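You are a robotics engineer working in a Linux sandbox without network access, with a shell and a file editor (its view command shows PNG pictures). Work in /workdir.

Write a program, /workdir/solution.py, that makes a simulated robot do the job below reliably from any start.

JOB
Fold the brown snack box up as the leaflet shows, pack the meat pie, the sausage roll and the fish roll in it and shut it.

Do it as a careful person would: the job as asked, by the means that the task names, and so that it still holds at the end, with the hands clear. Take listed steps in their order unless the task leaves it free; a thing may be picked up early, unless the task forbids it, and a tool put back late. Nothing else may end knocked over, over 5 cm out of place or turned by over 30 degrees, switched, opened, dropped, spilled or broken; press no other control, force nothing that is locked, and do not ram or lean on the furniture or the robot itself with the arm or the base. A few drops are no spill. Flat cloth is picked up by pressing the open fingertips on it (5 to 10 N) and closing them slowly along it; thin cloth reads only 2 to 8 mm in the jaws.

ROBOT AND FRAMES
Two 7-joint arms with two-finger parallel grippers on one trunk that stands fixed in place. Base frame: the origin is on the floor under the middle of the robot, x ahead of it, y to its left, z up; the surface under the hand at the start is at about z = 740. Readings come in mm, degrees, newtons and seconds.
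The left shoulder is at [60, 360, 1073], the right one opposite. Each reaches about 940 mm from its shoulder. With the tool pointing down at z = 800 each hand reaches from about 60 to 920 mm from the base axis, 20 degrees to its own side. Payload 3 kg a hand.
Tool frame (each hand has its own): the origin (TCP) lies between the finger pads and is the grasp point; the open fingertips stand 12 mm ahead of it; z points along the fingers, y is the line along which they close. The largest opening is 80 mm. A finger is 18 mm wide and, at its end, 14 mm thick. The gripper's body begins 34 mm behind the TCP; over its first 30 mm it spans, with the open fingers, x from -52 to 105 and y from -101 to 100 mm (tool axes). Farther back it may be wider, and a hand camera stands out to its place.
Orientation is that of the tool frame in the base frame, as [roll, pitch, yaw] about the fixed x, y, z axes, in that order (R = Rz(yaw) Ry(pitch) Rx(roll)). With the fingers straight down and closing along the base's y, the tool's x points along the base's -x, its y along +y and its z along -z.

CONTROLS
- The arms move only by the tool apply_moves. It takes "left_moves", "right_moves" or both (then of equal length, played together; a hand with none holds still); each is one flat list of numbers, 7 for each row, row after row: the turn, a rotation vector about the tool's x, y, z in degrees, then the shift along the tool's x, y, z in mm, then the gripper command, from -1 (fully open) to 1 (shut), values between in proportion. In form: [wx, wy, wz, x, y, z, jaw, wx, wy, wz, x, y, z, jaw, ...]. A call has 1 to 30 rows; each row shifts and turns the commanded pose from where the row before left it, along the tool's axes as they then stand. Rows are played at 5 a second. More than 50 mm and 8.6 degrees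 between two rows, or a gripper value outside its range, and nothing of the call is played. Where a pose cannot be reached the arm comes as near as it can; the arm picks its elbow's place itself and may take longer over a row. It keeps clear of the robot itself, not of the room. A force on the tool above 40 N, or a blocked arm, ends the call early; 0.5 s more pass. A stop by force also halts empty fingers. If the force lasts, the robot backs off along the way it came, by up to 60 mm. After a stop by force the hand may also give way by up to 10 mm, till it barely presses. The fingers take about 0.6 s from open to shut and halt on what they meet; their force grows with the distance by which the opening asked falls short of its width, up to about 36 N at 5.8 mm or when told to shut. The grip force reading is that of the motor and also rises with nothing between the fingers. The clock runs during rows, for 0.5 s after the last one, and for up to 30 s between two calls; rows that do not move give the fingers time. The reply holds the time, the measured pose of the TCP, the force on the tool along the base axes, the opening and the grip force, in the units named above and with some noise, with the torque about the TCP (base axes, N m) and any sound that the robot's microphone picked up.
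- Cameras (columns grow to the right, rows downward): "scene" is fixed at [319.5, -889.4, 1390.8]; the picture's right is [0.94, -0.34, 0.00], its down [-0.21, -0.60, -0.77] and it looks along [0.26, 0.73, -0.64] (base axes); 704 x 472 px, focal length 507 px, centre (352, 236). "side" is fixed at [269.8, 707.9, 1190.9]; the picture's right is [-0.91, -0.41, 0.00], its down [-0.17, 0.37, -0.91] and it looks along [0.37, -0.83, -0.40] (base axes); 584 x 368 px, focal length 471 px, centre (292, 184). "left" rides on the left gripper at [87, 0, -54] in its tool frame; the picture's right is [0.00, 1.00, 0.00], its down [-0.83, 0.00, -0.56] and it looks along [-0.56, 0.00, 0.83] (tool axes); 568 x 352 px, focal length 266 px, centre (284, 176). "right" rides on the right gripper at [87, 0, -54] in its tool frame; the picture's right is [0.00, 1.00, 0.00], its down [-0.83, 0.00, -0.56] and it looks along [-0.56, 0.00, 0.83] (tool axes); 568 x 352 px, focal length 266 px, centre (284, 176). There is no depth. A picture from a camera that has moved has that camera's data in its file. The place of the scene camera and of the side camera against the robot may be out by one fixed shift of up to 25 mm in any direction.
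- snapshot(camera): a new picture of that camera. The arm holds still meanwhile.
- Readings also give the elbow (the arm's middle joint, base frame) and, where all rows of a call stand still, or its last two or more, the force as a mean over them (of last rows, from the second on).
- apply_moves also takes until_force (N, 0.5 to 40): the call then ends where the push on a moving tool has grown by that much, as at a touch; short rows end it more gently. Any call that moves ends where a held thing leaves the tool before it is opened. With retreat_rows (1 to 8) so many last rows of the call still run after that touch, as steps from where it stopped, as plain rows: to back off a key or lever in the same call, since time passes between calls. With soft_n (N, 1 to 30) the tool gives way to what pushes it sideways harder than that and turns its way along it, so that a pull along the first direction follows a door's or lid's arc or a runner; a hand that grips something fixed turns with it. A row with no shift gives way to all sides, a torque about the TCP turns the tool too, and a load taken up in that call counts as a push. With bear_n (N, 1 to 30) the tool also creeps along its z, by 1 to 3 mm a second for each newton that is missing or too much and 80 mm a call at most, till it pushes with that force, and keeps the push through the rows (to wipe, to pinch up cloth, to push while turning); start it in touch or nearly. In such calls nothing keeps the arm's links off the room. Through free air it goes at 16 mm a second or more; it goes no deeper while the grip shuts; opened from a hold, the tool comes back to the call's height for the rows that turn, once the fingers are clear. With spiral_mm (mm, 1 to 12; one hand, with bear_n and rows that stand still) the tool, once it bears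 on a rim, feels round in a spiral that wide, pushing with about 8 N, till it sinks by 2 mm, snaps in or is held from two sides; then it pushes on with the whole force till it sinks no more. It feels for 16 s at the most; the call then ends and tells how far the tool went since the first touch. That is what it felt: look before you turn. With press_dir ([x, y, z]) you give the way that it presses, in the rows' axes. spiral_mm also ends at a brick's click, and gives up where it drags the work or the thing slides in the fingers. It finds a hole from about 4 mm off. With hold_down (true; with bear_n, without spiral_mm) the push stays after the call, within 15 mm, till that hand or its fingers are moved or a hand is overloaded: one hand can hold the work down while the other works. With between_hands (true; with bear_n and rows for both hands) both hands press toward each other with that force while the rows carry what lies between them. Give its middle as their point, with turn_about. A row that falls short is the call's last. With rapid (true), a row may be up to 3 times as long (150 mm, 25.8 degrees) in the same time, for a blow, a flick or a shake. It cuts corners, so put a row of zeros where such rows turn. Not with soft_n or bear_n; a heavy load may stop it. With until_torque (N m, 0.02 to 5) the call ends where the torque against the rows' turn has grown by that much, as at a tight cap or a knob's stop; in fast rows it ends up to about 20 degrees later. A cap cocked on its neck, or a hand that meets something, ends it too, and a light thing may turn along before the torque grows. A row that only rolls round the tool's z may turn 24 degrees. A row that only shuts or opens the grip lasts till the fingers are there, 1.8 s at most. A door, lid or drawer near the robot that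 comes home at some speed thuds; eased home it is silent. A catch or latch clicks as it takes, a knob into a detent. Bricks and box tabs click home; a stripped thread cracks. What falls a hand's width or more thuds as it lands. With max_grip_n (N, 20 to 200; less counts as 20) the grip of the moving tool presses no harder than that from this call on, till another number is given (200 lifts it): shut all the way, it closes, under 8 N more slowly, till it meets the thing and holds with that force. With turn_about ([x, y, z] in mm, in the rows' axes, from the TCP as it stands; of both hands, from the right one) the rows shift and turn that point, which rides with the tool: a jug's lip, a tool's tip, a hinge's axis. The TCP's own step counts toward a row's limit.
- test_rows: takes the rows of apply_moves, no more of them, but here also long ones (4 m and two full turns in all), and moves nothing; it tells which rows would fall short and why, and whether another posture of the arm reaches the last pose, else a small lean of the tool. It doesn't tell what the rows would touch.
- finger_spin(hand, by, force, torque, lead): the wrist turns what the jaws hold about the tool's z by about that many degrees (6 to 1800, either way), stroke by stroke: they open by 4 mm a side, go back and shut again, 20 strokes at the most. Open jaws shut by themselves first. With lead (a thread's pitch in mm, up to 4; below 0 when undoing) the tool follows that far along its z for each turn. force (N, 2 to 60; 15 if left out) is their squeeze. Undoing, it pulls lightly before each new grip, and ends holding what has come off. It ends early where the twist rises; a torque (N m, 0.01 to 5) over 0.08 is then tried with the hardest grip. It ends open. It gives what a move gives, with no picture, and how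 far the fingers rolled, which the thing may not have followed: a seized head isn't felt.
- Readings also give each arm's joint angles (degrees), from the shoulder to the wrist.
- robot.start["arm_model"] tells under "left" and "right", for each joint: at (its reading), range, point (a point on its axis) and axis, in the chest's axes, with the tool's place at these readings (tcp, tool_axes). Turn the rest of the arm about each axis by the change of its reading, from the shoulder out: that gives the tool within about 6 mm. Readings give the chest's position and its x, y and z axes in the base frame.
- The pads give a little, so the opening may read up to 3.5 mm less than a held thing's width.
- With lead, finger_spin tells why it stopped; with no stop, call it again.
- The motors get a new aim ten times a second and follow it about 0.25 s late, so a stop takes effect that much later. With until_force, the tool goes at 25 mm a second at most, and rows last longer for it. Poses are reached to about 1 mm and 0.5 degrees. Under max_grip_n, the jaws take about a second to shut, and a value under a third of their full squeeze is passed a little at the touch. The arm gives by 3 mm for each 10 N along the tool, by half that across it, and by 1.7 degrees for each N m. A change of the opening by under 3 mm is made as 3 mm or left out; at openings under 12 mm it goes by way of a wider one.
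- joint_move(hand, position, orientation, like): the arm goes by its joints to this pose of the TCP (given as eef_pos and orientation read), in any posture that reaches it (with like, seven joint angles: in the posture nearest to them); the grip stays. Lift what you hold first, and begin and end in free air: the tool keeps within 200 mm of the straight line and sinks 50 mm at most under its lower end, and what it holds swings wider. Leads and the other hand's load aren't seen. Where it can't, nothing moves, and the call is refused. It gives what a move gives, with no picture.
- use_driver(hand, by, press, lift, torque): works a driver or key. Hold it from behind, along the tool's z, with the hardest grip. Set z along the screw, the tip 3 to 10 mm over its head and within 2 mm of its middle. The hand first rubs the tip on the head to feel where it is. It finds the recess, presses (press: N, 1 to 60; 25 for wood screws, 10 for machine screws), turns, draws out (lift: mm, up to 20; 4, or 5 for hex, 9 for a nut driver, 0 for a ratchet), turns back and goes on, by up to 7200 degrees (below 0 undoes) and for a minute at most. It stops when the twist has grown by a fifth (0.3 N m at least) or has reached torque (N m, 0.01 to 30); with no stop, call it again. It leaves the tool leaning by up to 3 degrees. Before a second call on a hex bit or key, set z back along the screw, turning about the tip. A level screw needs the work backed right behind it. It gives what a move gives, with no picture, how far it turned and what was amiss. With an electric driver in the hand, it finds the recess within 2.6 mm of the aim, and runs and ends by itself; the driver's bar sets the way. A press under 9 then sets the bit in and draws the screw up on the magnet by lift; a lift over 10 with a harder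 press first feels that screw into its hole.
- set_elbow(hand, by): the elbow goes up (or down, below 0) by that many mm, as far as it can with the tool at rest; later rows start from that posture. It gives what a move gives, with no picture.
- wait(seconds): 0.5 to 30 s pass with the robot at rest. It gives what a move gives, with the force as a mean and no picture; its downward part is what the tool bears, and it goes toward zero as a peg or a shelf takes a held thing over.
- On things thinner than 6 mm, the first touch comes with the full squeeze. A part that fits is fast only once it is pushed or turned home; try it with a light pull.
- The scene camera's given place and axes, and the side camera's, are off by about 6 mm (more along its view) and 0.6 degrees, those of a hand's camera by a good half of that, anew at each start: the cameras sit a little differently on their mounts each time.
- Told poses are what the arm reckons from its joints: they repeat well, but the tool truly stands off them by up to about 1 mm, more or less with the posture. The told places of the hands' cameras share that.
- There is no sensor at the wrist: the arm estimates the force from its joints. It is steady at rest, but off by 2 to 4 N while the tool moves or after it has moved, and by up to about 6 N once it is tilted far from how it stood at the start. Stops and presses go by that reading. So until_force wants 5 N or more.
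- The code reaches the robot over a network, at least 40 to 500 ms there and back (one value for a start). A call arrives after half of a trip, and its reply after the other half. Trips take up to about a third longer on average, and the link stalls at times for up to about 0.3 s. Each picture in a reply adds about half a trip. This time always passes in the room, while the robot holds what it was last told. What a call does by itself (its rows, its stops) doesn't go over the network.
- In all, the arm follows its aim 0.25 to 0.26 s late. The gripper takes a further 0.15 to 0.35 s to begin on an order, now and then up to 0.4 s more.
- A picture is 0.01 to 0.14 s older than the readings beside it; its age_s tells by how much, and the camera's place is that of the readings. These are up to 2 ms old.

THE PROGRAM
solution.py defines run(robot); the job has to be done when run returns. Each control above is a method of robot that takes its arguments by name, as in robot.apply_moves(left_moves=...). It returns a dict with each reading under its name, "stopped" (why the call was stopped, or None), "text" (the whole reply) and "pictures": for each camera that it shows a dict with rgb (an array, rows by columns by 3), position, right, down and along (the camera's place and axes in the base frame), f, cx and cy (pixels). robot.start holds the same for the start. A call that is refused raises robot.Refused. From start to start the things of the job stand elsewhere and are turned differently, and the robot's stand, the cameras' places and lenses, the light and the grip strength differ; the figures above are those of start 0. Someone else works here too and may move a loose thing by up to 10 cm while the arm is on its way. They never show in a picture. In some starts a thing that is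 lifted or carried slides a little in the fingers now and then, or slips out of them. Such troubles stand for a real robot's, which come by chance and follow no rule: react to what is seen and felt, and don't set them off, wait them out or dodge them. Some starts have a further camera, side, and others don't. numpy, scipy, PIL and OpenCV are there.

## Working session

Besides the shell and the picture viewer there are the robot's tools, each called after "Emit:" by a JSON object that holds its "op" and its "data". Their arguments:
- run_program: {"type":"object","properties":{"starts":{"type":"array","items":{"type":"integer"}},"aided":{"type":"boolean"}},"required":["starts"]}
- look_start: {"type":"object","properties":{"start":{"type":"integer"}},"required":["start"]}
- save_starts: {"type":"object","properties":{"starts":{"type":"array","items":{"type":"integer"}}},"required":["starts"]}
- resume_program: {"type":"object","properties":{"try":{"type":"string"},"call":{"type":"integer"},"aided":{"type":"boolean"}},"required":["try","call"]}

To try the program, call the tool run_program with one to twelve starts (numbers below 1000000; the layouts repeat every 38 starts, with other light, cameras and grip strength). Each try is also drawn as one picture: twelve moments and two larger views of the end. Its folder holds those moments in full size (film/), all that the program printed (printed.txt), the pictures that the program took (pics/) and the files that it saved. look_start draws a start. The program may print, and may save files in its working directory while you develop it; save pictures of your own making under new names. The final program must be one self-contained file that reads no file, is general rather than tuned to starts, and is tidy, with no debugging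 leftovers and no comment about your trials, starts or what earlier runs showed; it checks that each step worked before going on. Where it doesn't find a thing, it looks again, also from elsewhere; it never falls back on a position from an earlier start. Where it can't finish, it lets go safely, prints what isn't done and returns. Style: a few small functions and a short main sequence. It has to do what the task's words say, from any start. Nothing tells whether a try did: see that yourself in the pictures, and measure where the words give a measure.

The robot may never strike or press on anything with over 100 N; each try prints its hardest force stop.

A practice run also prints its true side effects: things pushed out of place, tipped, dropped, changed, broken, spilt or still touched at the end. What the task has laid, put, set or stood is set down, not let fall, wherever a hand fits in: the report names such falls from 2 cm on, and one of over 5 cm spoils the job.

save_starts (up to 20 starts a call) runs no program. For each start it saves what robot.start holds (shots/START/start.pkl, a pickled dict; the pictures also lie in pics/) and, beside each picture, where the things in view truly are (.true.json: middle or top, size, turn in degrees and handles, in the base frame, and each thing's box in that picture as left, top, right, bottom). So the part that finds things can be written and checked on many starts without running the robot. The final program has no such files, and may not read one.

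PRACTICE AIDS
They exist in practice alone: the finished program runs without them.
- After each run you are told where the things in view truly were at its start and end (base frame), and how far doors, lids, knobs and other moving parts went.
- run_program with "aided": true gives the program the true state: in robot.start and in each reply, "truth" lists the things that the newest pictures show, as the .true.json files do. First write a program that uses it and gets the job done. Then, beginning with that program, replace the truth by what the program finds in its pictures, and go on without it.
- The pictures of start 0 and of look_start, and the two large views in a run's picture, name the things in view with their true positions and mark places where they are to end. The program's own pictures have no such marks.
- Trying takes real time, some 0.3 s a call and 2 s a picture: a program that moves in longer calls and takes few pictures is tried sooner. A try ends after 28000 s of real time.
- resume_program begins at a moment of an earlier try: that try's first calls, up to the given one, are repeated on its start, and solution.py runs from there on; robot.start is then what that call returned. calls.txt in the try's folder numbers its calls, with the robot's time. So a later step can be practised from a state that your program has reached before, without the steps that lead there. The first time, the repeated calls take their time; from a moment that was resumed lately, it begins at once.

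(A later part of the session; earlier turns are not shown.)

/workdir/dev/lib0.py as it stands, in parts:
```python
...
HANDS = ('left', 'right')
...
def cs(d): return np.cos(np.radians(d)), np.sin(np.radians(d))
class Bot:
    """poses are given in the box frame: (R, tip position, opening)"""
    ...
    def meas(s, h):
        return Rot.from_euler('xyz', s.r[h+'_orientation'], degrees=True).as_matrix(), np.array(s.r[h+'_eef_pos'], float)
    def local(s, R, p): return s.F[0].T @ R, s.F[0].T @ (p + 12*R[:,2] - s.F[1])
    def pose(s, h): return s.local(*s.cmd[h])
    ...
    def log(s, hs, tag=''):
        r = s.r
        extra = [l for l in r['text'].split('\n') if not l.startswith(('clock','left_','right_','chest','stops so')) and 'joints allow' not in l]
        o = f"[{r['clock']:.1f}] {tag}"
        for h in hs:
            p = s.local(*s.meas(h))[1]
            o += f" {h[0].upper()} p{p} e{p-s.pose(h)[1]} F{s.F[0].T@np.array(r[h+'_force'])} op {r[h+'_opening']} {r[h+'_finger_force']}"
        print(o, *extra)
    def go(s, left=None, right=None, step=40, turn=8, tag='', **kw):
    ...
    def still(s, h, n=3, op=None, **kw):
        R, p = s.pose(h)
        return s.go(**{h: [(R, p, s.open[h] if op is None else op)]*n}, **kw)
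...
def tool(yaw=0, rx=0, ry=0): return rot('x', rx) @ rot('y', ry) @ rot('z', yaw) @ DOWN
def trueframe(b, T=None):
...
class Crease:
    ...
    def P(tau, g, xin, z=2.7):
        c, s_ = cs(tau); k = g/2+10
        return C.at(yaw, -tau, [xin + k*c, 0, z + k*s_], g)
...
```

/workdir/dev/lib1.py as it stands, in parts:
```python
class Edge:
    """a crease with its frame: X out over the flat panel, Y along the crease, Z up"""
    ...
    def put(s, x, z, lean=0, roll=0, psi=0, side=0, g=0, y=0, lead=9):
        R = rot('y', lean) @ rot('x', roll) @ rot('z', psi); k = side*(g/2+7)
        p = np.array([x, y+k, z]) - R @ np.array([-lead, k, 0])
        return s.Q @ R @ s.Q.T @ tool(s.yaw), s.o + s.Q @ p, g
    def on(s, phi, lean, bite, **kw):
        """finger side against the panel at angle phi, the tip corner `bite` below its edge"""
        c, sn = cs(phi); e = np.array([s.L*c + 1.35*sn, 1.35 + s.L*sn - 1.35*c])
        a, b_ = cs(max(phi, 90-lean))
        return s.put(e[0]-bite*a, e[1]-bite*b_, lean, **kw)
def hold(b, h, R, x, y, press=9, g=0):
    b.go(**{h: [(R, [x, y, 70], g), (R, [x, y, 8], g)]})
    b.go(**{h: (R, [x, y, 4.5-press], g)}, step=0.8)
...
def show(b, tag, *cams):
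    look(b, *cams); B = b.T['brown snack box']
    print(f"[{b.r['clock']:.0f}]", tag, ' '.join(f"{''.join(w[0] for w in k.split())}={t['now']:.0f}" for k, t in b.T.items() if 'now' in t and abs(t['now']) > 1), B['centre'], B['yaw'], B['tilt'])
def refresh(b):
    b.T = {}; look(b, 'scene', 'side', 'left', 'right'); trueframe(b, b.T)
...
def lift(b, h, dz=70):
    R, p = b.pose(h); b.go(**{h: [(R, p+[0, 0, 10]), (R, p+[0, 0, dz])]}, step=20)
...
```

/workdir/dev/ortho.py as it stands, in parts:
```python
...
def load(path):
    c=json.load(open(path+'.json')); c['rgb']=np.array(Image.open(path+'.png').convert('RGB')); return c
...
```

```bash
cd /workdir; cat dev/lib1.py; echo ------; cat dev/e10.py; echo -----; cat dev/mont.py; cat dev/ortho.py
```

```text
class Edge:
    """a crease with its frame: X out over the flat panel, Y along the crease, Z up"""
    def __init__(s, x, y, psi, yaw, L):
        s.o = np.array([x, y, 0.]); s.Q = rot('z', psi); s.yaw = yaw; s.L = L
    def put(s, x, z, lean=0, roll=0, psi=0, side=0, g=0, y=0, lead=9):
        R = rot('y', lean) @ rot('x', roll) @ rot('z', psi); k = side*(g/2+7)
        p = np.array([x, y+k, z]) - R @ np.array([-lead, k, 0])
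        return s.Q @ R @ s.Q.T @ tool(s.yaw), s.o + s.Q @ p, g
    def on(s, phi, lean, bite, **kw):
        """finger side against the panel at angle phi, the tip corner `bite` below its edge"""
        c, sn = cs(phi); e = np.array([s.L*c + 1.35*sn, 1.35 + s.L*sn - 1.35*c])
        a, b_ = cs(max(phi, 90-lean))
        return s.put(e[0]-bite*a, e[1]-bite*b_, lean, **kw)
def hold(b, h, R, x, y, press=9, g=0):
    b.go(**{h: [(R, [x, y, 70], g), (R, [x, y, 8], g)]})
    b.go(**{h: (R, [x, y, 4.5-press], g)}, step=0.8)
def walk(b, h, E, g=40, bite=3, show=True):
    L = E.L
    b.go(**{h: [E.put(L+6, 50, 0, -1, 4, 1, g), E.put(L+6, 4, 0, -1, 4, 1, g)]})
    b.go(**{h: [E.put(L+4, -1.5, 0, -1, 4, 1, g), E.put(L-bite, -1.5, 0, -1, 4, 1, g)]}, step=0.8)
    b.go(**{h: E.put(L-bite, 7, 0, 7, 4, 1, g)}, step=2)
    if show: b.truth(h)
    b.go(**{h: E.put(L-bite-0.5, 0.5, 0, 7, -4, -1, g)}, step=2, turn=3)
    if show: b.truth(h)
def look(b, *cams):
    for c in cams:
        for t in b.robot.snapshot(camera=c).get('truth', []):
            b.T[t['name'].replace('brown snack box ', '')] = t
def ang(b, name, cam):
    look(b, cam); return b.T[name]['now']
def show(b, tag, *cams):
    look(b, *cams); B = b.T['brown snack box']
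    print(f"[{b.r['clock']:.0f}]", tag, ' '.join(f"{''.join(w[0] for w in k.split())}={t['now']:.0f}" for k, t in b.T.items() if 'now' in t and abs(t['now']) > 1), B['centre'], B['yaw'], B['tilt'])
def refresh(b):
    b.T = {}; look(b, 'scene', 'side', 'left', 'right'); trueframe(b, b.T)
def pry(b, h, E, bite=7, top=45, lean=-3):
    L = E.L
    b.go(**{h: [E.put(L+4, 30, lean, lead=14), E.put(L+4, 3, lean, lead=14)]})
    b.go(**{h: E.put(L+4, -1.5, lean, lead=14)}, step=0.8)
    z = b.local(*b.meas(h))[1][2] - b.pose(h)[1][2] - 1.5
    b.go(**{h: [E.put(L+4, z-0.3, lean, lead=14), E.put(L-bite, z-0.3, lean, lead=14)]}, step=0.8)
    b.go(**{h: [E.put((L-bite)*cs(a)[0], z+(L-bite)*cs(a)[1], lean, lead=14) for a in np.arange(3, top+1, 3)]}, step=3)
    b.log([h]); show(b, 'pried', h)
    b.go(**{h: [E.put((L-2)*cs(a)[0], z+(L-2)*cs(a)[1], lean, lead=14) for a in np.arange(top-8, 20, -8)]+[E.put(L+12, 25, lean, lead=14), E.put(L+20, 60, lean, lead=14)]}, step=8)
def sweep(b, h, E, top):
    b.go(**{h: [E.put(E.L+15, 50, 25), E.put(E.L+12, 9, 25)]})
    b.go(**{h: [E.on(a, 25, 7 if a < 30 else 10) for a in list(range(15, top, 5))+[top]]}, step=5)
    b.log([h]); show(b, 'swept', h)
    b.go(**{h: [E.on(a, 25, 10) for a in range(top-8, top-50, -8)]+[E.put(30, 90, 25)]}, step=12)
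    show(b, 'rest', h)
def lift(b, h, dz=70):
    R, p = b.pose(h); b.go(**{h: [(R, p+[0, 0, 10]), (R, p+[0, 0, dz])]}, step=20)
def ear(b, h, sx, sy, yaw, top=118):
    """vertical hinge at (91.5 sx, 93.2 sy)"""
    def P(a, r=42, z=22, off=14):
        c, s_ = cs(a); d = np.array([-sx*s_, sy*c]); n = np.array([sx*c, sy*s_])
        p = np.array([91.5*sx, 93.2*sy]) + r*d + off*n
        return (tool(yaw), [p[0], p[1], z], 0)
    b.go(**{h: [P(0, z=90, off=30), P(0, off=30)]})
    b.go(**{h: [P(a) for a in list(range(0, top, 8))+[top]]}, step=8)
    show(b, 'ear', h)
    b.go(**{h: [P(a) for a in range(top-12, top-50, -12)]+[P(top-50, z=90)]}, step=20)
------
def run(robot):
    b = Bot(robot); trueframe(b)
    RH = tool(180, rx=-12)
    E = Edge(-91.5, -25, 180, 90, 53.2)
    b.go(left=[(tool(-90), [40, 250, 220], 0), (RH, [25, 35, 90], 0)], right=E.put(60, 60, lead=14))
    hold(b, 'left', RH, 25, 35, press=8)
    pry(b, 'right', E); refresh(b)
    sweep(b, 'right', Edge(-91.5, -55, 180, 0, 53.2), 126)
    lift(b, 'left', 100); refresh(b)
    E = Edge(91.5, -45, 0, 90, 53.2)
    RH = tool(0, rx=-12)
    b.go(right=[(tool(45), [-100, -220, 120], 0), (tool(90), [150, -200, 120], 0)], left=[(tool(-90), [0, 120, 120], 0), (RH, [-15, 35, 100], 0)])
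    hold(b, 'left', RH, -15, 35, press=8)
    pry(b, 'right', E); refresh(b)
    sweep(b, 'right', Edge(91.5, -55, 0, 180, 53.2), 126)
    lift(b, 'left', 100); refresh(b)
    b.go(left=[(tool(-90), [0, 150, 100], 0)], right=(tool(90), [130, -150, 100], 0))
    hold(b, 'left', tool(-90), 0, 150, press=6, g=0)
    ear(b, 'right', 1, -1, 90); ear(b, 'right', -1, -1, 90)
    lift(b, 'left', 100); refresh(b)
    hold(b, 'right', tool(90), 0, -170, press=6, g=0)
    ear(b, 'left', 1, 1, -90); ear(b, 'left', -1, 1, -90)
    lift(b, 'right', 100); refresh(b); show(b, 'end')
-----
import sys,glob
from PIL import Image, ImageDraw
# usage: mont.py run pattern cols scale [first last] [crop l t r b]
run=sorted(glob.glob('/workdir/runs/*'))[-1] if sys.argv[1]=='-' else glob.glob(f'/workdir/runs/{sys.argv[1]}*')[0]
fs=sorted(f for f in glob.glob(f'{run}/pics/*.png') if any(p in f.split('/')[-1] for p in sys.argv[2].split(',')))
if sys.argv[2]=='film': fs=sorted(glob.glob(f'{run}/film/*.png'))
cols=int(sys.argv[3]); sc=float(sys.argv[4])
if len(sys.argv)>6: fs=fs[int(sys.argv[5]):(int(sys.argv[6]) or None)]
ims=[]
for f in fs:
    im=Image.open(f).convert('RGB')
    if len(sys.argv)>7: im=im.crop(tuple(int(v) for v in sys.argv[7:11]))
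    im=im.resize((int(im.width*sc),int(im.height*sc)),Image.LANCZOS); ImageDraw.Draw(im).text((2,2),f.split('/')[-1],fill=(255,255,0)); ims.append(im)
w=max(i.width for i in ims); h=max(i.height for i in ims)
W=Image.new('RGB',(w*cols,h*((len(ims)+cols-1)//cols)))
for i,im in enumerate(ims): W.paste(im,((i%cols)*w,(i//cols)*h))
W.save('/workdir/dev/t.png'); print(run,len(ims),W.size)
import json, numpy as np, cv2
from PIL import Image
def load(path):
    c=json.load(open(path+'.json')); c['rgb']=np.array(Image.open(path+'.png').convert('RGB')); return c
def project(c,P):
    d=P-np.array(c['position'])
    z=d@np.array(c['along'])
    return np.stack([c['cx']+c['f']*(d@np.array(c['right']))/z, c['cy']+c['f']*(d@np.array(c['down']))/z],-1)
def ortho(c,centre,th,xr,yr,res,z):
    X,Y=np.meshgrid(np.arange(*xr,res),np.arange(*yr,res),indexing='ij')
    ct,st=np.cos(th),np.sin(th)
    P=np.stack([centre[0]+ct*X-st*Y,centre[1]+st*X+ct*Y,np.full_like(X,z)],-1)
    uv=project(c,P).astype(np.float32)-0.5
    return cv2.remap(c['rgb'],uv[...,0],uv[...,1],cv2.INTER_CUBIC)
if __name__=='__main__':
    for n,yr in (('014',(-400,240)),('016',(-20,240)),('018',(-260,60)),('021',(-400,-100))):
        c=load(f'runs/003_start0/pics/{n}_right')
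        res=0.4 if n=='014' else 0.25
        xr=(-160,160)
        im=ortho(c,(600.4,-181),np.radians(-4.5),xr,yr,res,742.8).copy()
        for x in range(-160,160,20):
            r=int((x-xr[0])/res); cv2.line(im,(0,r),(im.shape[1],r),(255,255,255),1) if x%100==0 else cv2.line(im,(0,r),(15,r),(255,255,255),1); cv2.putText(im,str(x),(16,r),0,0.45,(255,255,0))
        for y in range(yr[0],yr[1],20):
            r=int((y-yr[0])/res); cv2.line(im,(r,0),(r,im.shape[0]),(255,255,255),1) if y%100==0 else cv2.line(im,(r,0),(r,15),(255,255,255),1); cv2.putText(im,str(y),(r,28),0,0.4,(255,255,0))
        Image.fromarray(im).save(f'dev/o{n}.png')
```

View /workdir/start0/pics/000_scene.png

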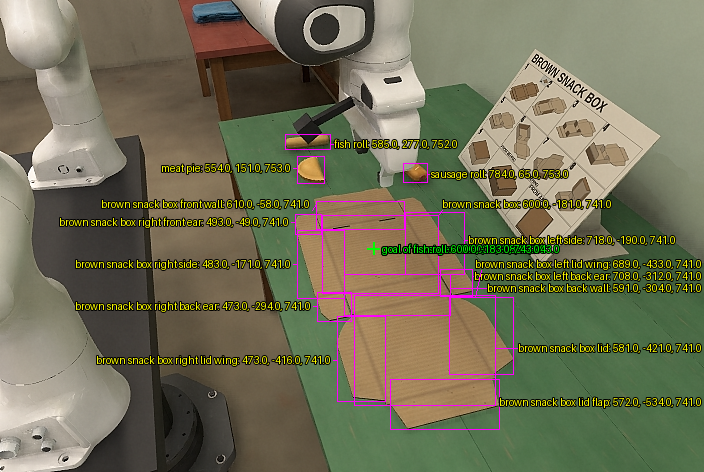

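View /workdir/dev/o014.png

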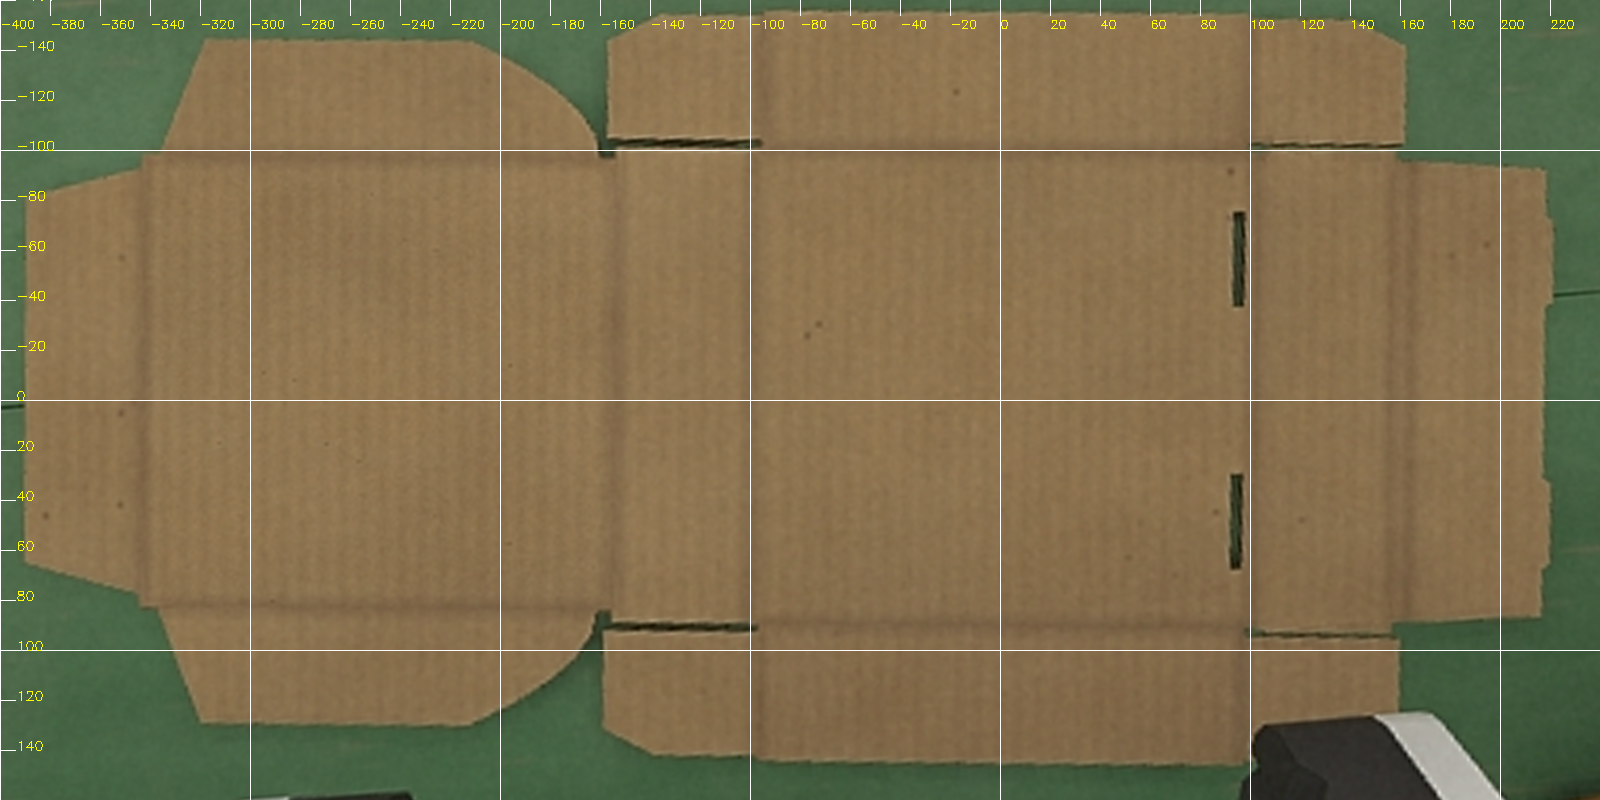

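```bash
cd /workdir; python -c "
from PIL import Image
import glob
for f in sorted(glob.glob('dev/l0*.png')): print(f, Image.open(f).size)
"; ls runs; ls runs/003_start0/pics | head -50
```

```text
dev/l002.png (1704, 1056)
dev/l004.png (1704, 1056)
dev/l007.png (1704, 1056)
dev/l009.png (1704, 1056)
dev/l011.png (1704, 1056)
dev/l014.png (1704, 1056)
dev/l016.png (1704, 1056)
dev/l018.png (1704, 1056)
dev/l021.png (1704, 1056)
003_start0
004_start0
005_start0
006_start0
007_start0
008_start0
009_start0
010_start0
011_start0
012_start5
013_start5
014_start0
015_start18
016_start18
017_start18
018_start18
019_start18
020_start18
021_start18
022_start18
023_start18
000_left.json
000_left.png
000_right.json
000_right.png
000_scene.json
000_scene.png
000_side.json
000_side.png
002_right.json
002_right.png
004_right.json
004_right.png
007_right.json
007_right.png
009_right.json
009_right.png
011_right.json
011_right.png
014_right.json
014_right.png
016_right.json
016_right.png
018_right.json
018_right.png
021_right.json
021_right.png
```

View /workdir/dev/l004.png

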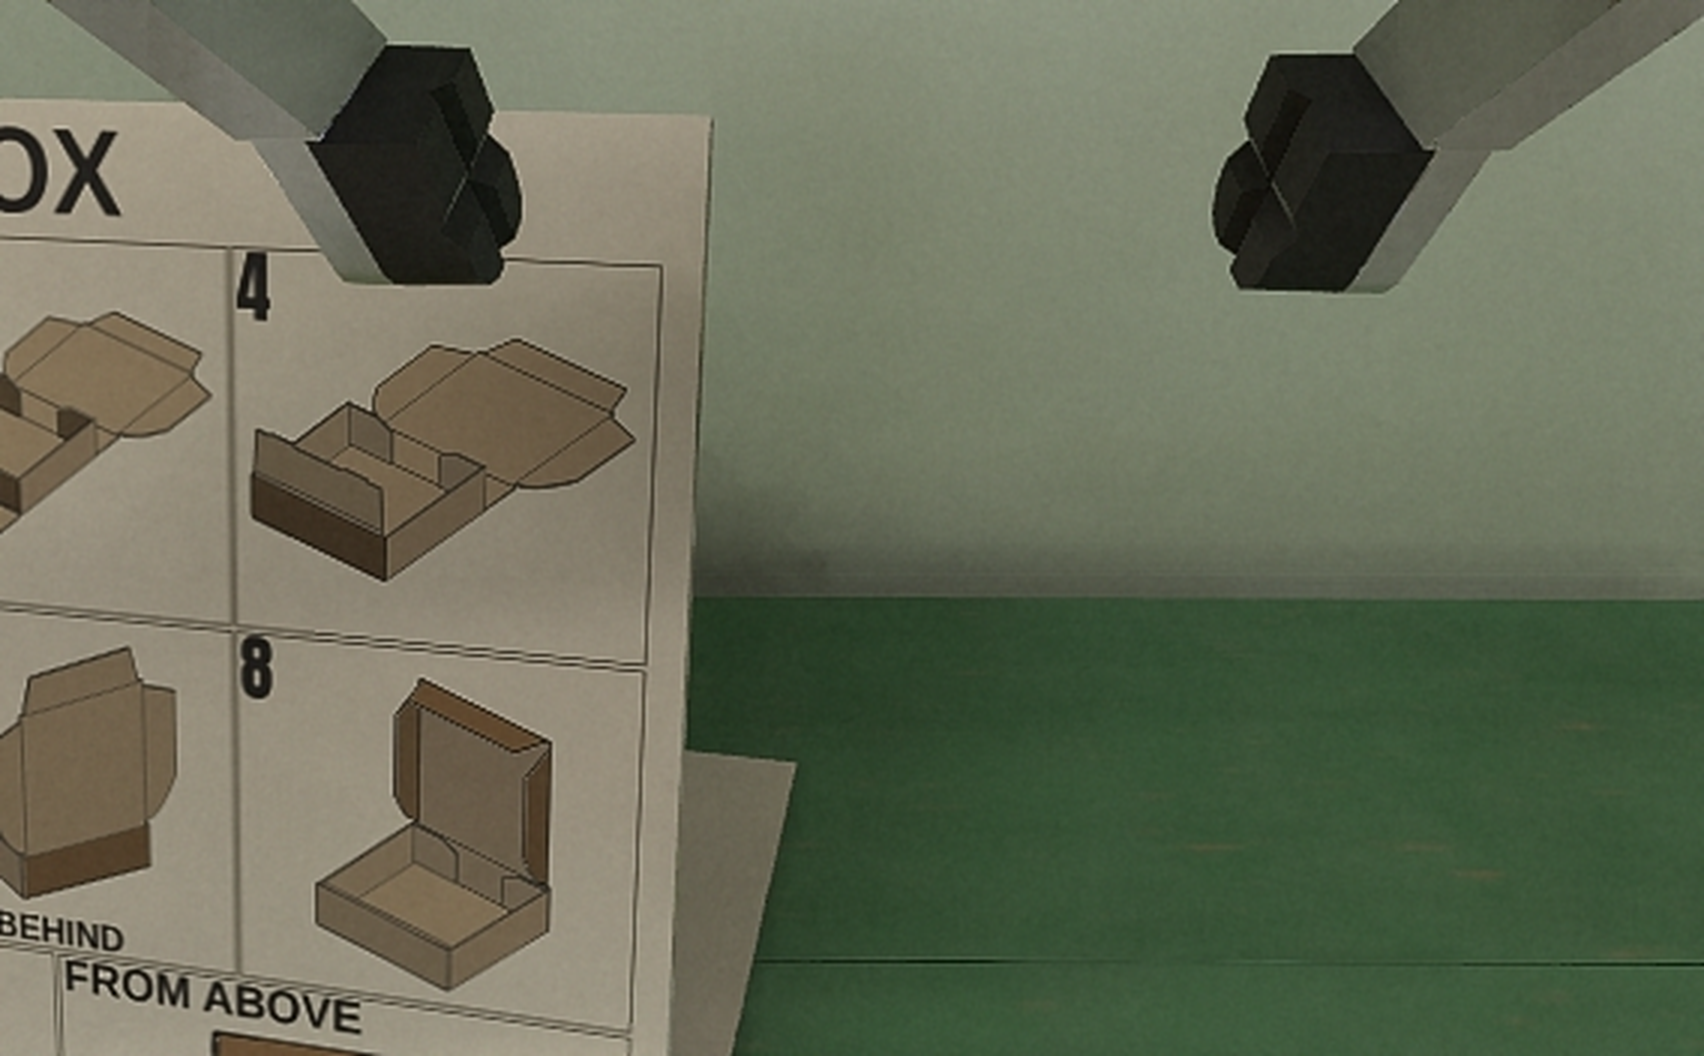

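```bash
cd /workdir; cat dev/summ.py; python - <<'E'
import json,glob
d=json.load(open('shots/18/pics/000_scene.true.json'))
print(d.keys())
for t in d['things']: print(t)
E
```

```text
import json,pickle,glob,sys
import numpy as np
for s in range(38):
    try: st=pickle.load(open(f'shots/{s}/start.pkl','rb'))
    except Exception as e: continue
    T={}
    for f in glob.glob(f'shots/{s}/pics/*.true.json'):
        for t in json.load(open(f))['things']: T[t['name']]=t
    o=f'{s:2d} '
    for n in ['brown snack box','meat pie','sausage roll','fish roll','leaflet']:
        t=T.get(n)
        o+= f"{n[:5]} ({t['centre'][0]:4.0f},{t['centre'][1]:4.0f},{t['centre'][2]:3.0f}) {t['yaw']:5.0f} | " if t else '--'
    print(o, [k for k in T if not k.startswith('brown') and k not in ['meat pie','sausage roll','fish roll','leaflet']], len(st['pictures']))
dict_keys(['time_s', 'things'])
{'name': 'brown snack box', 'centre': [546.0, -108.0, 741.0], 'size': [183.0, 193.0, 3.0], 'yaw': 180.0, 'tilt': 0, 'foot_top_z': [740.0, 743.0], 'box': [277, 232, 400, 328]}
{'name': 'meat pie', 'centre': [449.0, 214.0, 753.0], 'size': [112.0, 57.0, 26.0], 'yaw': 61.0, 'tilt': 0, 'foot_top_z': [740.0, 766.0], 'box': [211, 193, 237, 228]}
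{'name': 'brown snack box inside', 'top': [546.0, -110.0, 743.0], 'size': [156.0, 156.0], 'yaw': 180.0}
{'name': 'sausage roll', 'centre': [597.0, 192.0, 753.0], 'size': [105.0, 38.0, 27.0], 'yaw': 77.0, 'tilt': 0, 'foot_top_z': [740.0, 767.0], 'box': [269, 172, 296, 205]}
{'name': 'fish roll', 'centre': [654.0, 291.0, 752.0], 'size': [115.0, 30.0, 25.0], 'yaw': 3.0, 'tilt': 0, 'foot_top_z': [740.0, 765.0], 'box': [259, 147, 294, 172]}
{'name': 'brown snack box right side', 'centre': [428.0, -107.0, 741.0], 'moves': 'turns', 'axis': [0.01, 1.0, 0.0], 'pivot': [455.0, -107.0, 741.0], 'now': 0.0, 'shut_open': [90.0, 0.0], 'box': [257, 269, 328, 340]}
{'name': 'brown snack box front wall', 'centre': [547.0, 15.0, 741.0], 'moves': 'turns', 'axis': [1.0, -0.01, 0.0], 'pivot': [547.0, -11.0, 741.0], 'now': -0.0, 'shut_open': [90.0, 0.0], 'box': [264, 219, 346, 268]}
{'name': 'brown snack box right front ear', 'centre': [429.0, 15.0, 741.0], 'handles': [[433.0, 38.0, 741.0]], 'moves': 'turns', 'axis': [1.0, -0.01, 0.0], 'pivot': [428.0, -14.0, 741.0], 'now': -0.0, 'shut_open': [90.0, 0.0], 'box': [248, 253, 277, 280]}
{'name': 'brown snack box back wall', 'centre': [545.0, -231.0, 741.0], 'moves': 'turns', 'axis': [-1.0, 0.01, 0.0], 'pivot': [545.0, -204.0, 741.0], 'now': -0.0, 'shut_open': [90.0, 0.0], 'box': [329, 285, 417, 346]}
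{'name': 'brown snack box inner wall', 'centre': [547.0, 75.0, 741.0], 'handles': [[547.0, 93.0, 741.0]], 'moves': 'turns', 'axis': [1.0, -0.01, 0.0], 'pivot': [547.0, 49.0, 741.0], 'now': -0.0, 'shut_open': [90.0, 0.0], 'box': [254, 206, 330, 251]}
{'name': 'brown snack box wall top', 'centre': [547.0, 45.0, 741.0], 'moves': 'turns', 'axis': [1.0, -0.01, 0.0], 'pivot': [547.0, 42.0, 741.0], 'now': -0.0, 'shut_open': [90.0, 0.0], 'box': [264, 218, 332, 253]}
{'name': 'brown snack box left side', 'centre': [664.0, -109.0, 741.0], 'moves': 'turns', 'axis': [-0.01, -1.0, 0.0], 'pivot': [638.0, -108.0, 741.0], 'now': 0.0, 'shut_open': [90.0, 0.0], 'box': [348, 223, 419, 285]}
{'name': 'brown snack box right back ear', 'centre': [427.0, -230.0, 741.0], 'handles': [[431.0, -252.0, 741.0]], 'moves': 'turns', 'axis': [-1.0, 0.01, 0.0], 'pivot': [427.0, -200.0, 741.0], 'now': 0.0, 'shut_open': [90.0, 0.0], 'box': [307, 327, 344, 358]}
{'name': 'brown snack box left front ear', 'centre': [665.0, 14.0, 741.0], 'handles': [[655.0, 37.0, 741.0]], 'moves': 'turns', 'axis': [1.0, -0.01, 0.0], 'pivot': [665.0, -15.0, 741.0], 'now': -0.0, 'shut_open': [90.0, 0.0], 'box': [333, 211, 365, 233]}
{'name': 'brown snack box left back ear', 'centre': [663.0, -231.0, 741.0], 'handles': [[653.0, -254.0, 741.0]], 'moves': 'turns', 'axis': [-1.0, 0.01, 0.0], 'pivot': [664.0, -202.0, 741.0], 'now': 0.0, 'shut_open': [90.0, 0.0], 'box': [401, 274, 433, 302]}
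{'name': 'brown snack box lid', 'centre': [544.0, -349.0, 741.0], 'moves': 'turns', 'axis': [-1.0, 0.01, 0.0], 'pivot': [545.0, -257.0, 741.0], 'now': 0.0, 'shut_open': [90.0, 0.0], 'box': [347, 302, 479, 415]}
```

```bash
cd /workdir; python dev/summ.py | cut -c1-170; cat > dev/lay.py <<'E'
import json,glob,numpy as np,cv2
from PIL import Image
def R(d): d=np.radians(d); return np.array([[np.cos(d),-np.sin(d)],[np.sin(d),np.cos(d)]])
half=np.array([(0,212),(88,209),(91,152),(143,152),(144.7,-152),(88,-152),(130,-205),(130,-308),(81,-332),(71,-377),(0,-377)])
out=np.vstack([half,half[::-1]*[-1,1]])
def layout(s):
    T={}
    for f in glob.glob(f'/workdir/shots/{s}/pics/*.true.json'):
        for t in json.load(open(f))['things']: T[t['name']]=t
    return T
if __name__=='__main__':
    sc=0.2; W=int(1200*sc); H=int(800*sc)
    big=np.full((H*6,W*7,3),255,np.uint8)
    for s in range(38):
        T=layout(s); im=np.full((H,W,3),235,np.uint8)
        def px(P): P=np.array(P); return np.stack([(450-P[:,1])*sc,(1100-P[:,0])*sc],1).astype(np.int32)
        B=T['brown snack box']
        cv2.fillPoly(im,[px(out@R(B['yaw']-180).T+B['centre'][:2])],(190,150,100))
        cv2.polylines(im,[px(out+[550,-100])],True,(0,0,255))
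        for n,c in (('meat pie',(220,180,0)),('sausage roll',(200,60,0)),('fish roll',(0,150,0)),('leaflet',(90,90,90))):
            if n in T:
                t=T[n]; q=np.array([(1,1),(1,-1),(-1,-1),(-1,1)])*np.array(t['size'][:2])/2
                cv2.fillPoly(im,[px(q@R(t['yaw']).T+t['centre'][:2])],c)
        cv2.putText(im,str(s),(2,14),0,0.5,(0,0,0)); cv2.rectangle(im,(0,0),(W-1,H-1),(0,0,0))
        big[(s//7)*H:(s//7+1)*H,(s%7)*W:(s%7+1)*W]=im
    Image.fromarray(big).save('/workdir/dev/t.png')
E
python dev/lay.py
```

```text
 0 brown ( 600,-181,741)   175 | meat  ( 554, 151,753)    83 | sausa ( 784,  65,753)    99 | fish  ( 585, 277,752)    -7 | -- [] 4
 1 brown ( 583,-241,741)   162 | meat  ( 474,  44,753)   145 | sausa ( 513, 185,753)    91 | fish  ( 736, 164,752)    23 | -- [] 4
 2 brown ( 560,-159,741)   174 | meat  ( 473,  98,753)     4 | sausa ( 793, 120,753)    26 | fish  ( 678, 133,752)   -89 | -- [] 4
 3 brown ( 597,-207,741)   172 | meat  ( 464,  80,753)   116 | sausa ( 567,  79,753)    98 | fish  ( 693,  67,752)    -8 | -- [] 4
 4 brown ( 623,-110,741)   149 | meat  ( 535, 237,753)  -112 | sausa ( 632, 382,753)  -113 | fish  ( 744, 303,752)  -128 | -- [] 4
 5 brown ( 650,   5,741)   149 | meat  ( 466, 334,753)    -9 | sausa ( 494, 210,753)  -108 | fish  ( 610, 278,752)   -15 | -- [] 4
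 6 brown ( 640,-184,741)   176 | meat  ( 544, 131,753)    65 | sausa ( 818,  57,753)   -96 | fish  ( 671, 144,752)    16 | -- [] 4
 7 brown ( 631,-149,741)  -163 | meat  ( 576, 155,753)  -171 | sausa ( 727, 256,753)   107 | fish  ( 499, 311,752)   174 | -- [] 4
 8 brown ( 568,-195,741)  -152 | meat  ( 491,  98,753)     4 | sausa ( 575, 204,753)    20 | fish  ( 705, 138,752)   -25 | -- [] 4
 9 brown ( 593, -34,741)  -176 | meat  ( 476, 369,753)     4 | sausa ( 702, 378,753)    -8 | fish  ( 612, 264,752)    41 | leafl ( 952, -94,873)   -97 |  [] 4
10 brown ( 720, -16,741)  -173 | meat  ( 531, 339,753)    15 | sausa ( 646, 388,753)   -81 | fish  ( 711, 264,752)   174 | -- [] 4
11 brown ( 520, -19,741)  -178 | meat  ( 501, 292,753)   -92 | sausa ( 424, 291,753)   -93 | fish  ( 641, 339,752)   149 | leafl ( 939, -87,873)  -106 |  [] 4
12 brown ( 613,-153,741)  -174 | meat  ( 454, 244,753)   158 | sausa ( 486, 114,753)  -115 | fish  ( 667, 193,752)   115 | -- [] 4
13 brown ( 584, -54,741)   171 | meat  ( 467, 284,753)    75 | sausa ( 567, 266,753)   -77 | fish  ( 698, 270,752)   -14 | -- [] 4
14 brown ( 586,  43,741)  -167 | meat  ( 464, 327,753)   -32 | sausa ( 797, 150,753)   -17 | fish  ( 763, 258,752)   167 | leafl ( 929,-166,873)   -89 |  [] 4
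15 brown ( 532,-201,741)  -170 | meat  ( 559, 133,753)    47 | sausa ( 740,  98,753)    81 | fish  ( 641, 284,752)   104 | -- [] 4
16 brown ( 600,-291,741)   178 | meat  ( 760,  27,753)   -25 | sausa ( 566,   8,753)   -50 | fish  ( 707, 197,752)   -75 | -- [] 4
17 brown ( 584,-113,741)   163 | meat  ( 547, 321,753)    26 | sausa ( 689, 279,753)    81 | fish  ( 808, 342,752)  -165 | -- [] 4
18 brown ( 546,-108,741)   180 | meat  ( 449, 214,753)    61 | sausa ( 597, 192,753)    77 | fish  ( 654, 291,752)     3 | -- [] 4
19 brown ( 621,-155,741)  -168 | meat  ( 458, 115,753)   115 | sausa ( 567, 246,753)    88 | fish  ( 707, 188,752)    36 | -- [] 4
20 brown ( 594,-205,741)  -175 | meat  ( 483, 105,753)   117 | sausa ( 634, 150,753)   175 | fish  ( 641, 279,752)  -113 | -- [] 4
21 brown ( 662,-133,741)  -173 | meat  ( 467, 172,753)    96 | sausa ( 626, 305,753)   -91 | fish  ( 715, 173,752)  -102 | -- [] 4
22 brown ( 562,-247,741)   180 | meat  ( 485,  56,753)  -116 | sausa ( 729,   5,753)   107 | fish  ( 621,  63,752)  -106 | -- [] 4
23 brown ( 655,-108,741)   151 | meat  ( 614, 199,753)  -153 | sausa ( 795, 225,753)   126 | fish  ( 564, 325,752)  -168 | -- [] 4
24 brown ( 636, -60,741)   161 | meat  ( 486, 327,753)    74 | sausa ( 681, 254,753)  -176 | fish  ( 660, 190,752)   -10 | -- [] 4
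25 brown ( 573,-126,741)   168 | meat  ( 456, 385,753)    95 | sausa ( 829, 206,753)    86 | fish  ( 683, 300,752)    97 | -- [] 4
26 brown ( 670,-176,741)  -165 | meat  ( 525, 190,753)   -95 | sausa ( 664, 201,753)   -14 | fish  ( 816, 130,752)  -164 | -- [] 4
27 brown ( 569, -95,741)  -150 | meat  ( 422, 224,753)    30 | sausa ( 735, 234,753)   107 | fish  ( 578, 320,752)   176 | leafl ( 941,-103,873)   -83 |  [] 4
28 brown ( 732,-231,741)   179 | meat  ( 587, 100,753)    97 | sausa ( 857,  64,753)  -128 | fish  ( 722, 290,752)    75 | -- [] 4
29 brown ( 593,-100,741)   173 | meat  ( 458, 222,753)   116 | sausa ( 760, 309,753)    30 | fish  ( 605, 231,752)   121 | -- [] 4
30 brown ( 655, -61,741)   164 | meat  ( 545, 237,753)    63 | sausa ( 669, 377,753)  -180 | fish  ( 747, 256,752)    27 | leafl ( 973,-109,873)   -83 |  [] 4
31 brown ( 652,-130,741)   179 | meat  ( 750, 296,753)   159 | sausa ( 712, 181,753)  -138 | fish  ( 858, 128,752)  -159 | -- [] 4
32 brown ( 623, -52,741)   161 | meat  ( 577, 299,753)   -44 | sausa ( 705, 234,753)  -135 | fish  ( 837, 307,752)  -166 | -- [] 4
33 brown ( 588, -87,741)   169 | meat  ( 520, 227,753)    74 | sausa ( 639, 335,753)  -141 | fish  ( 665, 182,752)    -7 | -- [] 4
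34 brown ( 677,-123,741)  -164 | meat  ( 612, 270,753)    49 | sausa ( 723, 307,753)    81 | fish  ( 796, 133,752)    22 | -- [] 4
35 brown ( 633,-260,741)   147 | meat  ( 568, 111,753)   -79 | sausa ( 712,  93,753)    25 | fish  ( 839,  12,752)   145 | -- [] 4
36 brown ( 660,-168,741)   163 | meat  ( 511, 125,753)   138 | sausa ( 654, 133,753)   121 | fish  ( 752, 389,752)     4 | -- [] 4
37 brown ( 641,-150,741)  -179 | meat  ( 549, 197,753)    19 | sausa ( 677, 166,753)   -56 | fish  ( 824, 169,752)    86 | -- [] 4
```

View /workdir/dev/t.png

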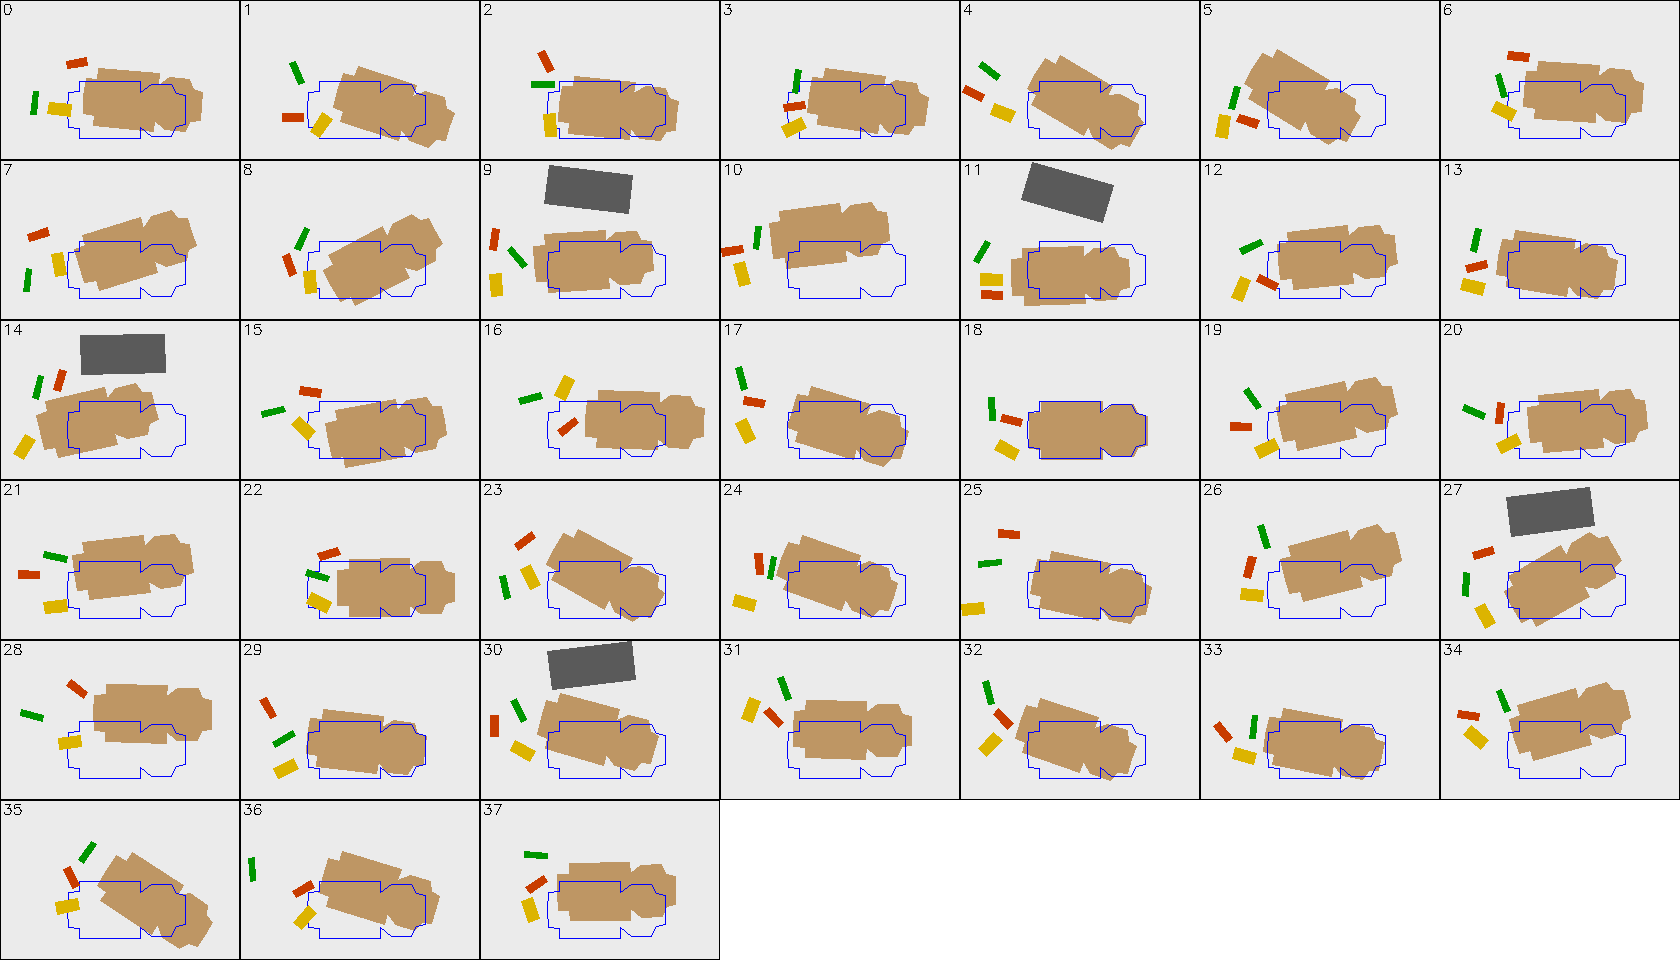

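```bash
cd /workdir; cat > dev/lib2.py <<'E'
def arc(L, a): return L*cs(a)[0], L*cs(a)[1]
def pry2(b, h, E, name, bite=10, top=45, lean=-5):
    for attempt in range(3):
        L = E.L
        b.go(**{h: [E.put(L+5, 30, lean, lead=14), E.put(L+5, 4, lean, lead=14)]})
        b.go(**{h: E.put(L+5, -1.5, lean, lead=14)}, step=0.8)
        z = b.local(*b.meas(h))[1][2] - b.pose(h)[1][2] - 1.5
        b.go(**{h: [E.put(L+5, z-0.3, lean, lead=14), E.put(L-bite, z-0.3, lean, lead=14)]}, step=0.8)
        b.log([h], 'bit')
        b.go(**{h: [E.put((L-bite)*cs(a)[0], z+(L-bite)*cs(a)[1], lean, lead=14) for a in np.arange(3, top+1, 3)]}, step=3)
        b.log([h]); show(b, 'pried', h); ok = b.T[name]['now'] > 15
        b.still(h, 5)
        b.go(**{h: [E.put((L-2)*cs(a)[0], z+(L-2)*cs(a)[1], lean, lead=14) for a in np.arange(top-8, 20, -8)]+[E.put(L+12, 25, lean, lead=14), E.put(L+20, 60, lean, lead=14)]}, step=8)
        refresh(b)
        if ok: return
    raise SystemExit
def sweep2(b, h, E, top, dwell=20):
    b.go(**{h: [E.put(E.L+15, 50, 25), E.put(E.L+12, 9, 25)]})
    b.go(**{h: [E.on(a, 25, 7 if a < 30 else 10) for a in list(range(15, 125, 5))+list(range(125, top, 3))+[top]]}, step=5)
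    b.still(h, dwell)
    b.log(HANDS); show(b, 'swept', h)
    b.go(**{h: [E.on(a, 25, 10) for a in range(top-8, 70, -8)]+[E.put(35, 90, 25)]}, step=12)
    show(b, 'rest', h)
def ear2(b, h, sx, sy, yaw, top=140, dwell=15):
    def P(a, r=40, z=14, off=11):
        c, s_ = cs(a); d = np.array([-sx*s_, sy*c]); n = np.array([sx*c, sy*s_])
        p = np.array([91.5*sx, 93.2*sy]) + r*d + off*n
        return (tool(yaw), [p[0], p[1], z], 0)
    b.go(**{h: [P(0, z=80, off=45), P(0, off=45)]})
    b.go(**{h: [P(a) for a in list(range(-16, top, 8))+[top]]}, step=8)
    b.still(h, dwell); b.log([h]); show(b, 'ear', h)
    b.go(**{h: [P(a) for a in range(top-12, 65, -12)]+[P(65, z=80)]}, step=20)
    show(b, 'rest', h)
E
cat > dev/e12.py <<'E'
def run(robot):
    b = Bot(robot); trueframe(b)
    RH = tool(180, rx=-12)
    E = Edge(-91.5, -25, 180, 90, 53.2)
    b.go(left=[(tool(-90), [40, 250, 220], 0), (RH, [30, 35, 90], 0)], right=E.put(60, 60, lead=14))
    hold(b, 'left', RH, 30, 35, press=8)
    pry2(b, 'right', E, 'right side')
    sweep2(b, 'right', Edge(-91.5, -55, 180, 0, 53.2), 155)
    lift(b, 'left', 100); refresh(b)
    E = Edge(91.5, -45, 0, 90, 53.2)
    RH = tool(0, rx=-12)
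    b.go(right=[(tool(45), [-100, -220, 120], 0), (tool(90), [150, -200, 120], 0)], left=[(tool(-90), [0, 120, 120], 0), (RH, [-25, 35, 100], 0)])
    hold(b, 'left', RH, -25, 35, press=8)
    pry2(b, 'right', E, 'left side')
    sweep2(b, 'right', Edge(91.5, -55, 0, 180, 53.2), 155)
    lift(b, 'left', 100); refresh(b)
    b.go(left=[(tool(-90), [0, 180, 100], 0)], right=(tool(90), [130, -150, 100], 0))
    hold(b, 'left', tool(-90), 0, 185, press=7, g=0)
    ear2(b, 'right', 1, -1, 90); ear2(b, 'right', -1, -1, 90)
    lift(b, 'left', 100); refresh(b)
    hold(b, 'right', tool(90), 0, -170, press=7, g=0)
    ear2(b, 'left', 1, 1, -90); ear2(b, 'left', -1, 1, -90)
    lift(b, 'right', 100); refresh(b); show(b, 'end')
E
cat dev/lib0.py dev/lib1.py dev/lib2.py dev/e12.py > solution.py
```

```text
(no output)
```

Emit:
{"op": "run_program", "data": {"starts": [18], "aided": true}}

```text
start 18: the program ran to its end; ended at 22 s after 7 calls; force stops 1, the hardest at 40 N; side effects: snack box is still touched; picture: runs/024_start18/film.png
truly, at the start (base frame, mm): brown snack box middle [546.0, -108.0, 741.0], turned 180.0 degrees; meat pie middle [449.0, 214.0, 753.0], turned 61.0 degrees; brown snack box inside top [546.0, -110.0, 743.0], turned 180.0 degrees; sausage roll middle [597.0, 192.0, 753.0], turned 77.0 degrees; fish roll middle [654.0, 291.0, 752.0], turned 3.0 degrees; brown snack box right side middle [428.0, -107.0, 741.0], turned to 0.0 degrees (shut 90.0, open 0.0); brown snack box front wall middle [547.0, 15.0, 741.0], turned to -0.0 degrees (shut 90.0, open 0.0); brown snack box right front ear middle [429.0, 15.0, 741.0], turned to -0.0 degrees (shut 90.0, open 0.0); brown snack box back wall middle [545.0, -231.0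, 741.0], turned to -0.0 degrees (shut 90.0, open 0.0); brown snack box inner wall middle [547.0, 75.0, 741.0], turned to -0.0 degrees (shut 90.0, open 0.0); brown snack box wall top middle [547.0, 45.0, 741.0], turned to -0.0 degrees (shut 90.0, open 0.0); brown snack box left side middle [664.0, -109.0, 741.0], turned to 0.0 degrees (shut 90.0, open 0.0); brown snack box right back ear middle [427.0, -230.0, 741.0], turned to 0.0 degrees (shut 90.0, open 0.0); brown snack box left front ear middle [665.0, 14.0, 741.0], turned to -0.0 degrees (shut 90.0, open 0.0); brown snack box left back ear middle [663.0, -231.0, 741.0], turned to 0.0 degrees (shut 90.0, open 0.0); brown snack box lid middle [544.0, -349.0, 741.0], turned to 0.0 degrees (shut 90.0, open 0.0)
truly, at the end (base frame, mm): brown snack box middle [557.0, -106.0, 741.0], turned -179.0 degrees; meat pie middle [449.0, 214.0, 753.0], turned 61.0 degrees; brown snack box inside top [557.0, -108.0, 743.0], turned -179.0 degrees; sausage roll middle [597.0, 192.0, 753.0], turned 77.0 degrees; fish roll middle [654.0, 291.0, 752.0], turned 3.0 degrees; brown snack box right side middle [439.0, -108.0, 745.0], turned to 6.5 degrees (shut 90.0, open 0.0); brown snack box front wall middle [554.0, 17.0, 742.0], turned to 0.0 degrees (shut 90.0, open 0.0); brown snack box left side middle [675.0, -104.0, 742.0], turned to 0.3 degrees (shut 90.0, open 0.0); brown snack box right back ear middle [441.0, -231.0, 745.0], turned to 0.0 degrees (shut 90.0, open 0.0); brown snack box wall top middle [554.0, 47.0, 742.0], turned to -0.0 degrees (shut 90.0, open 0.0); brown snack box left front ear middle [672.0, 19.0, 742.0], turned to 0.0 degrees (shut 90.0, open 0.0); brown snack box inner wall middle [553.0, 77.0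, 742.0], turned to -0.0 degrees (shut 90.0, open 0.0); brown snack box right front ear middle [437.0, 14.0, 744.0], turned to 0.0 degrees (shut 90.0, open 0.0); brown snack box back wall middle [559.0, -229.0, 742.0], turned to 0.1 degrees (shut 90.0, open 0.0); brown snack box left back ear middle [677.0, -226.0, 742.0], turned to 0.0 degrees (shut 90.0, open 0.0); brown snack box right lid wing middle [453.0, -353.0, 742.0], turned to 0.0 degrees (shut 90.0, open 0.0)
truly, parts that move: brown snack box right side turns from 90 (shut) to 0 (open) degrees: 0 at the start, 0 to 6.5 on the way, 6.5 at the end; brown snack box front wall turns from 90 (shut) to 0 (open) degrees: -0 at the start, -0 to 0.1 on the way, 0 at the end; brown snack box right front ear turns from 90 (shut) to 0 (open) degrees: -0 at the start, -0 to -0 on the way, 0 at the end; brown snack box back wall turns from 90 (shut) to 0 (open) degrees: -0 at the start, -0 to 0.1 on the way, 0.1 at the end; brown snack box inner wall turns from 90 (shut) to 0 (open) degrees: -0 at the start, -0 to -0 on the way, -0 at the end; brown snack box wall top turns from 90 (shut) to 0 (open) degrees: -0 at the start, -0 to -0 on the way, -0 at the end; brown snack box left side turns from 90 (shut) to 0 (open) degrees: 0 at the start, 0 to 0.3 on the way, 0.3 at the end; brown snack box right back ear turns from 90 (shut) to 0 (open) degrees: 0 at the start, 0 to 0 on the way, 0 at the end
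frame [ 546.2 -107.6] -0.5
[18.4] bit R p[-152.4  -26.1    2. ] e[-3.7 -1.1  0.6] F[-9.9 -1.5  3.1] op 0.0 20.5
[21.6]  R p[-143.9  -26.4   25.6] e[0. 0. 0.] F[ 0.9 -0.9 -0.4] op 0.0 20.2 stopped in row 14 (left hand): the force on the tool passed its limit at 40 N (the readings are from after the stop); the commanded pose is now the measured one
```

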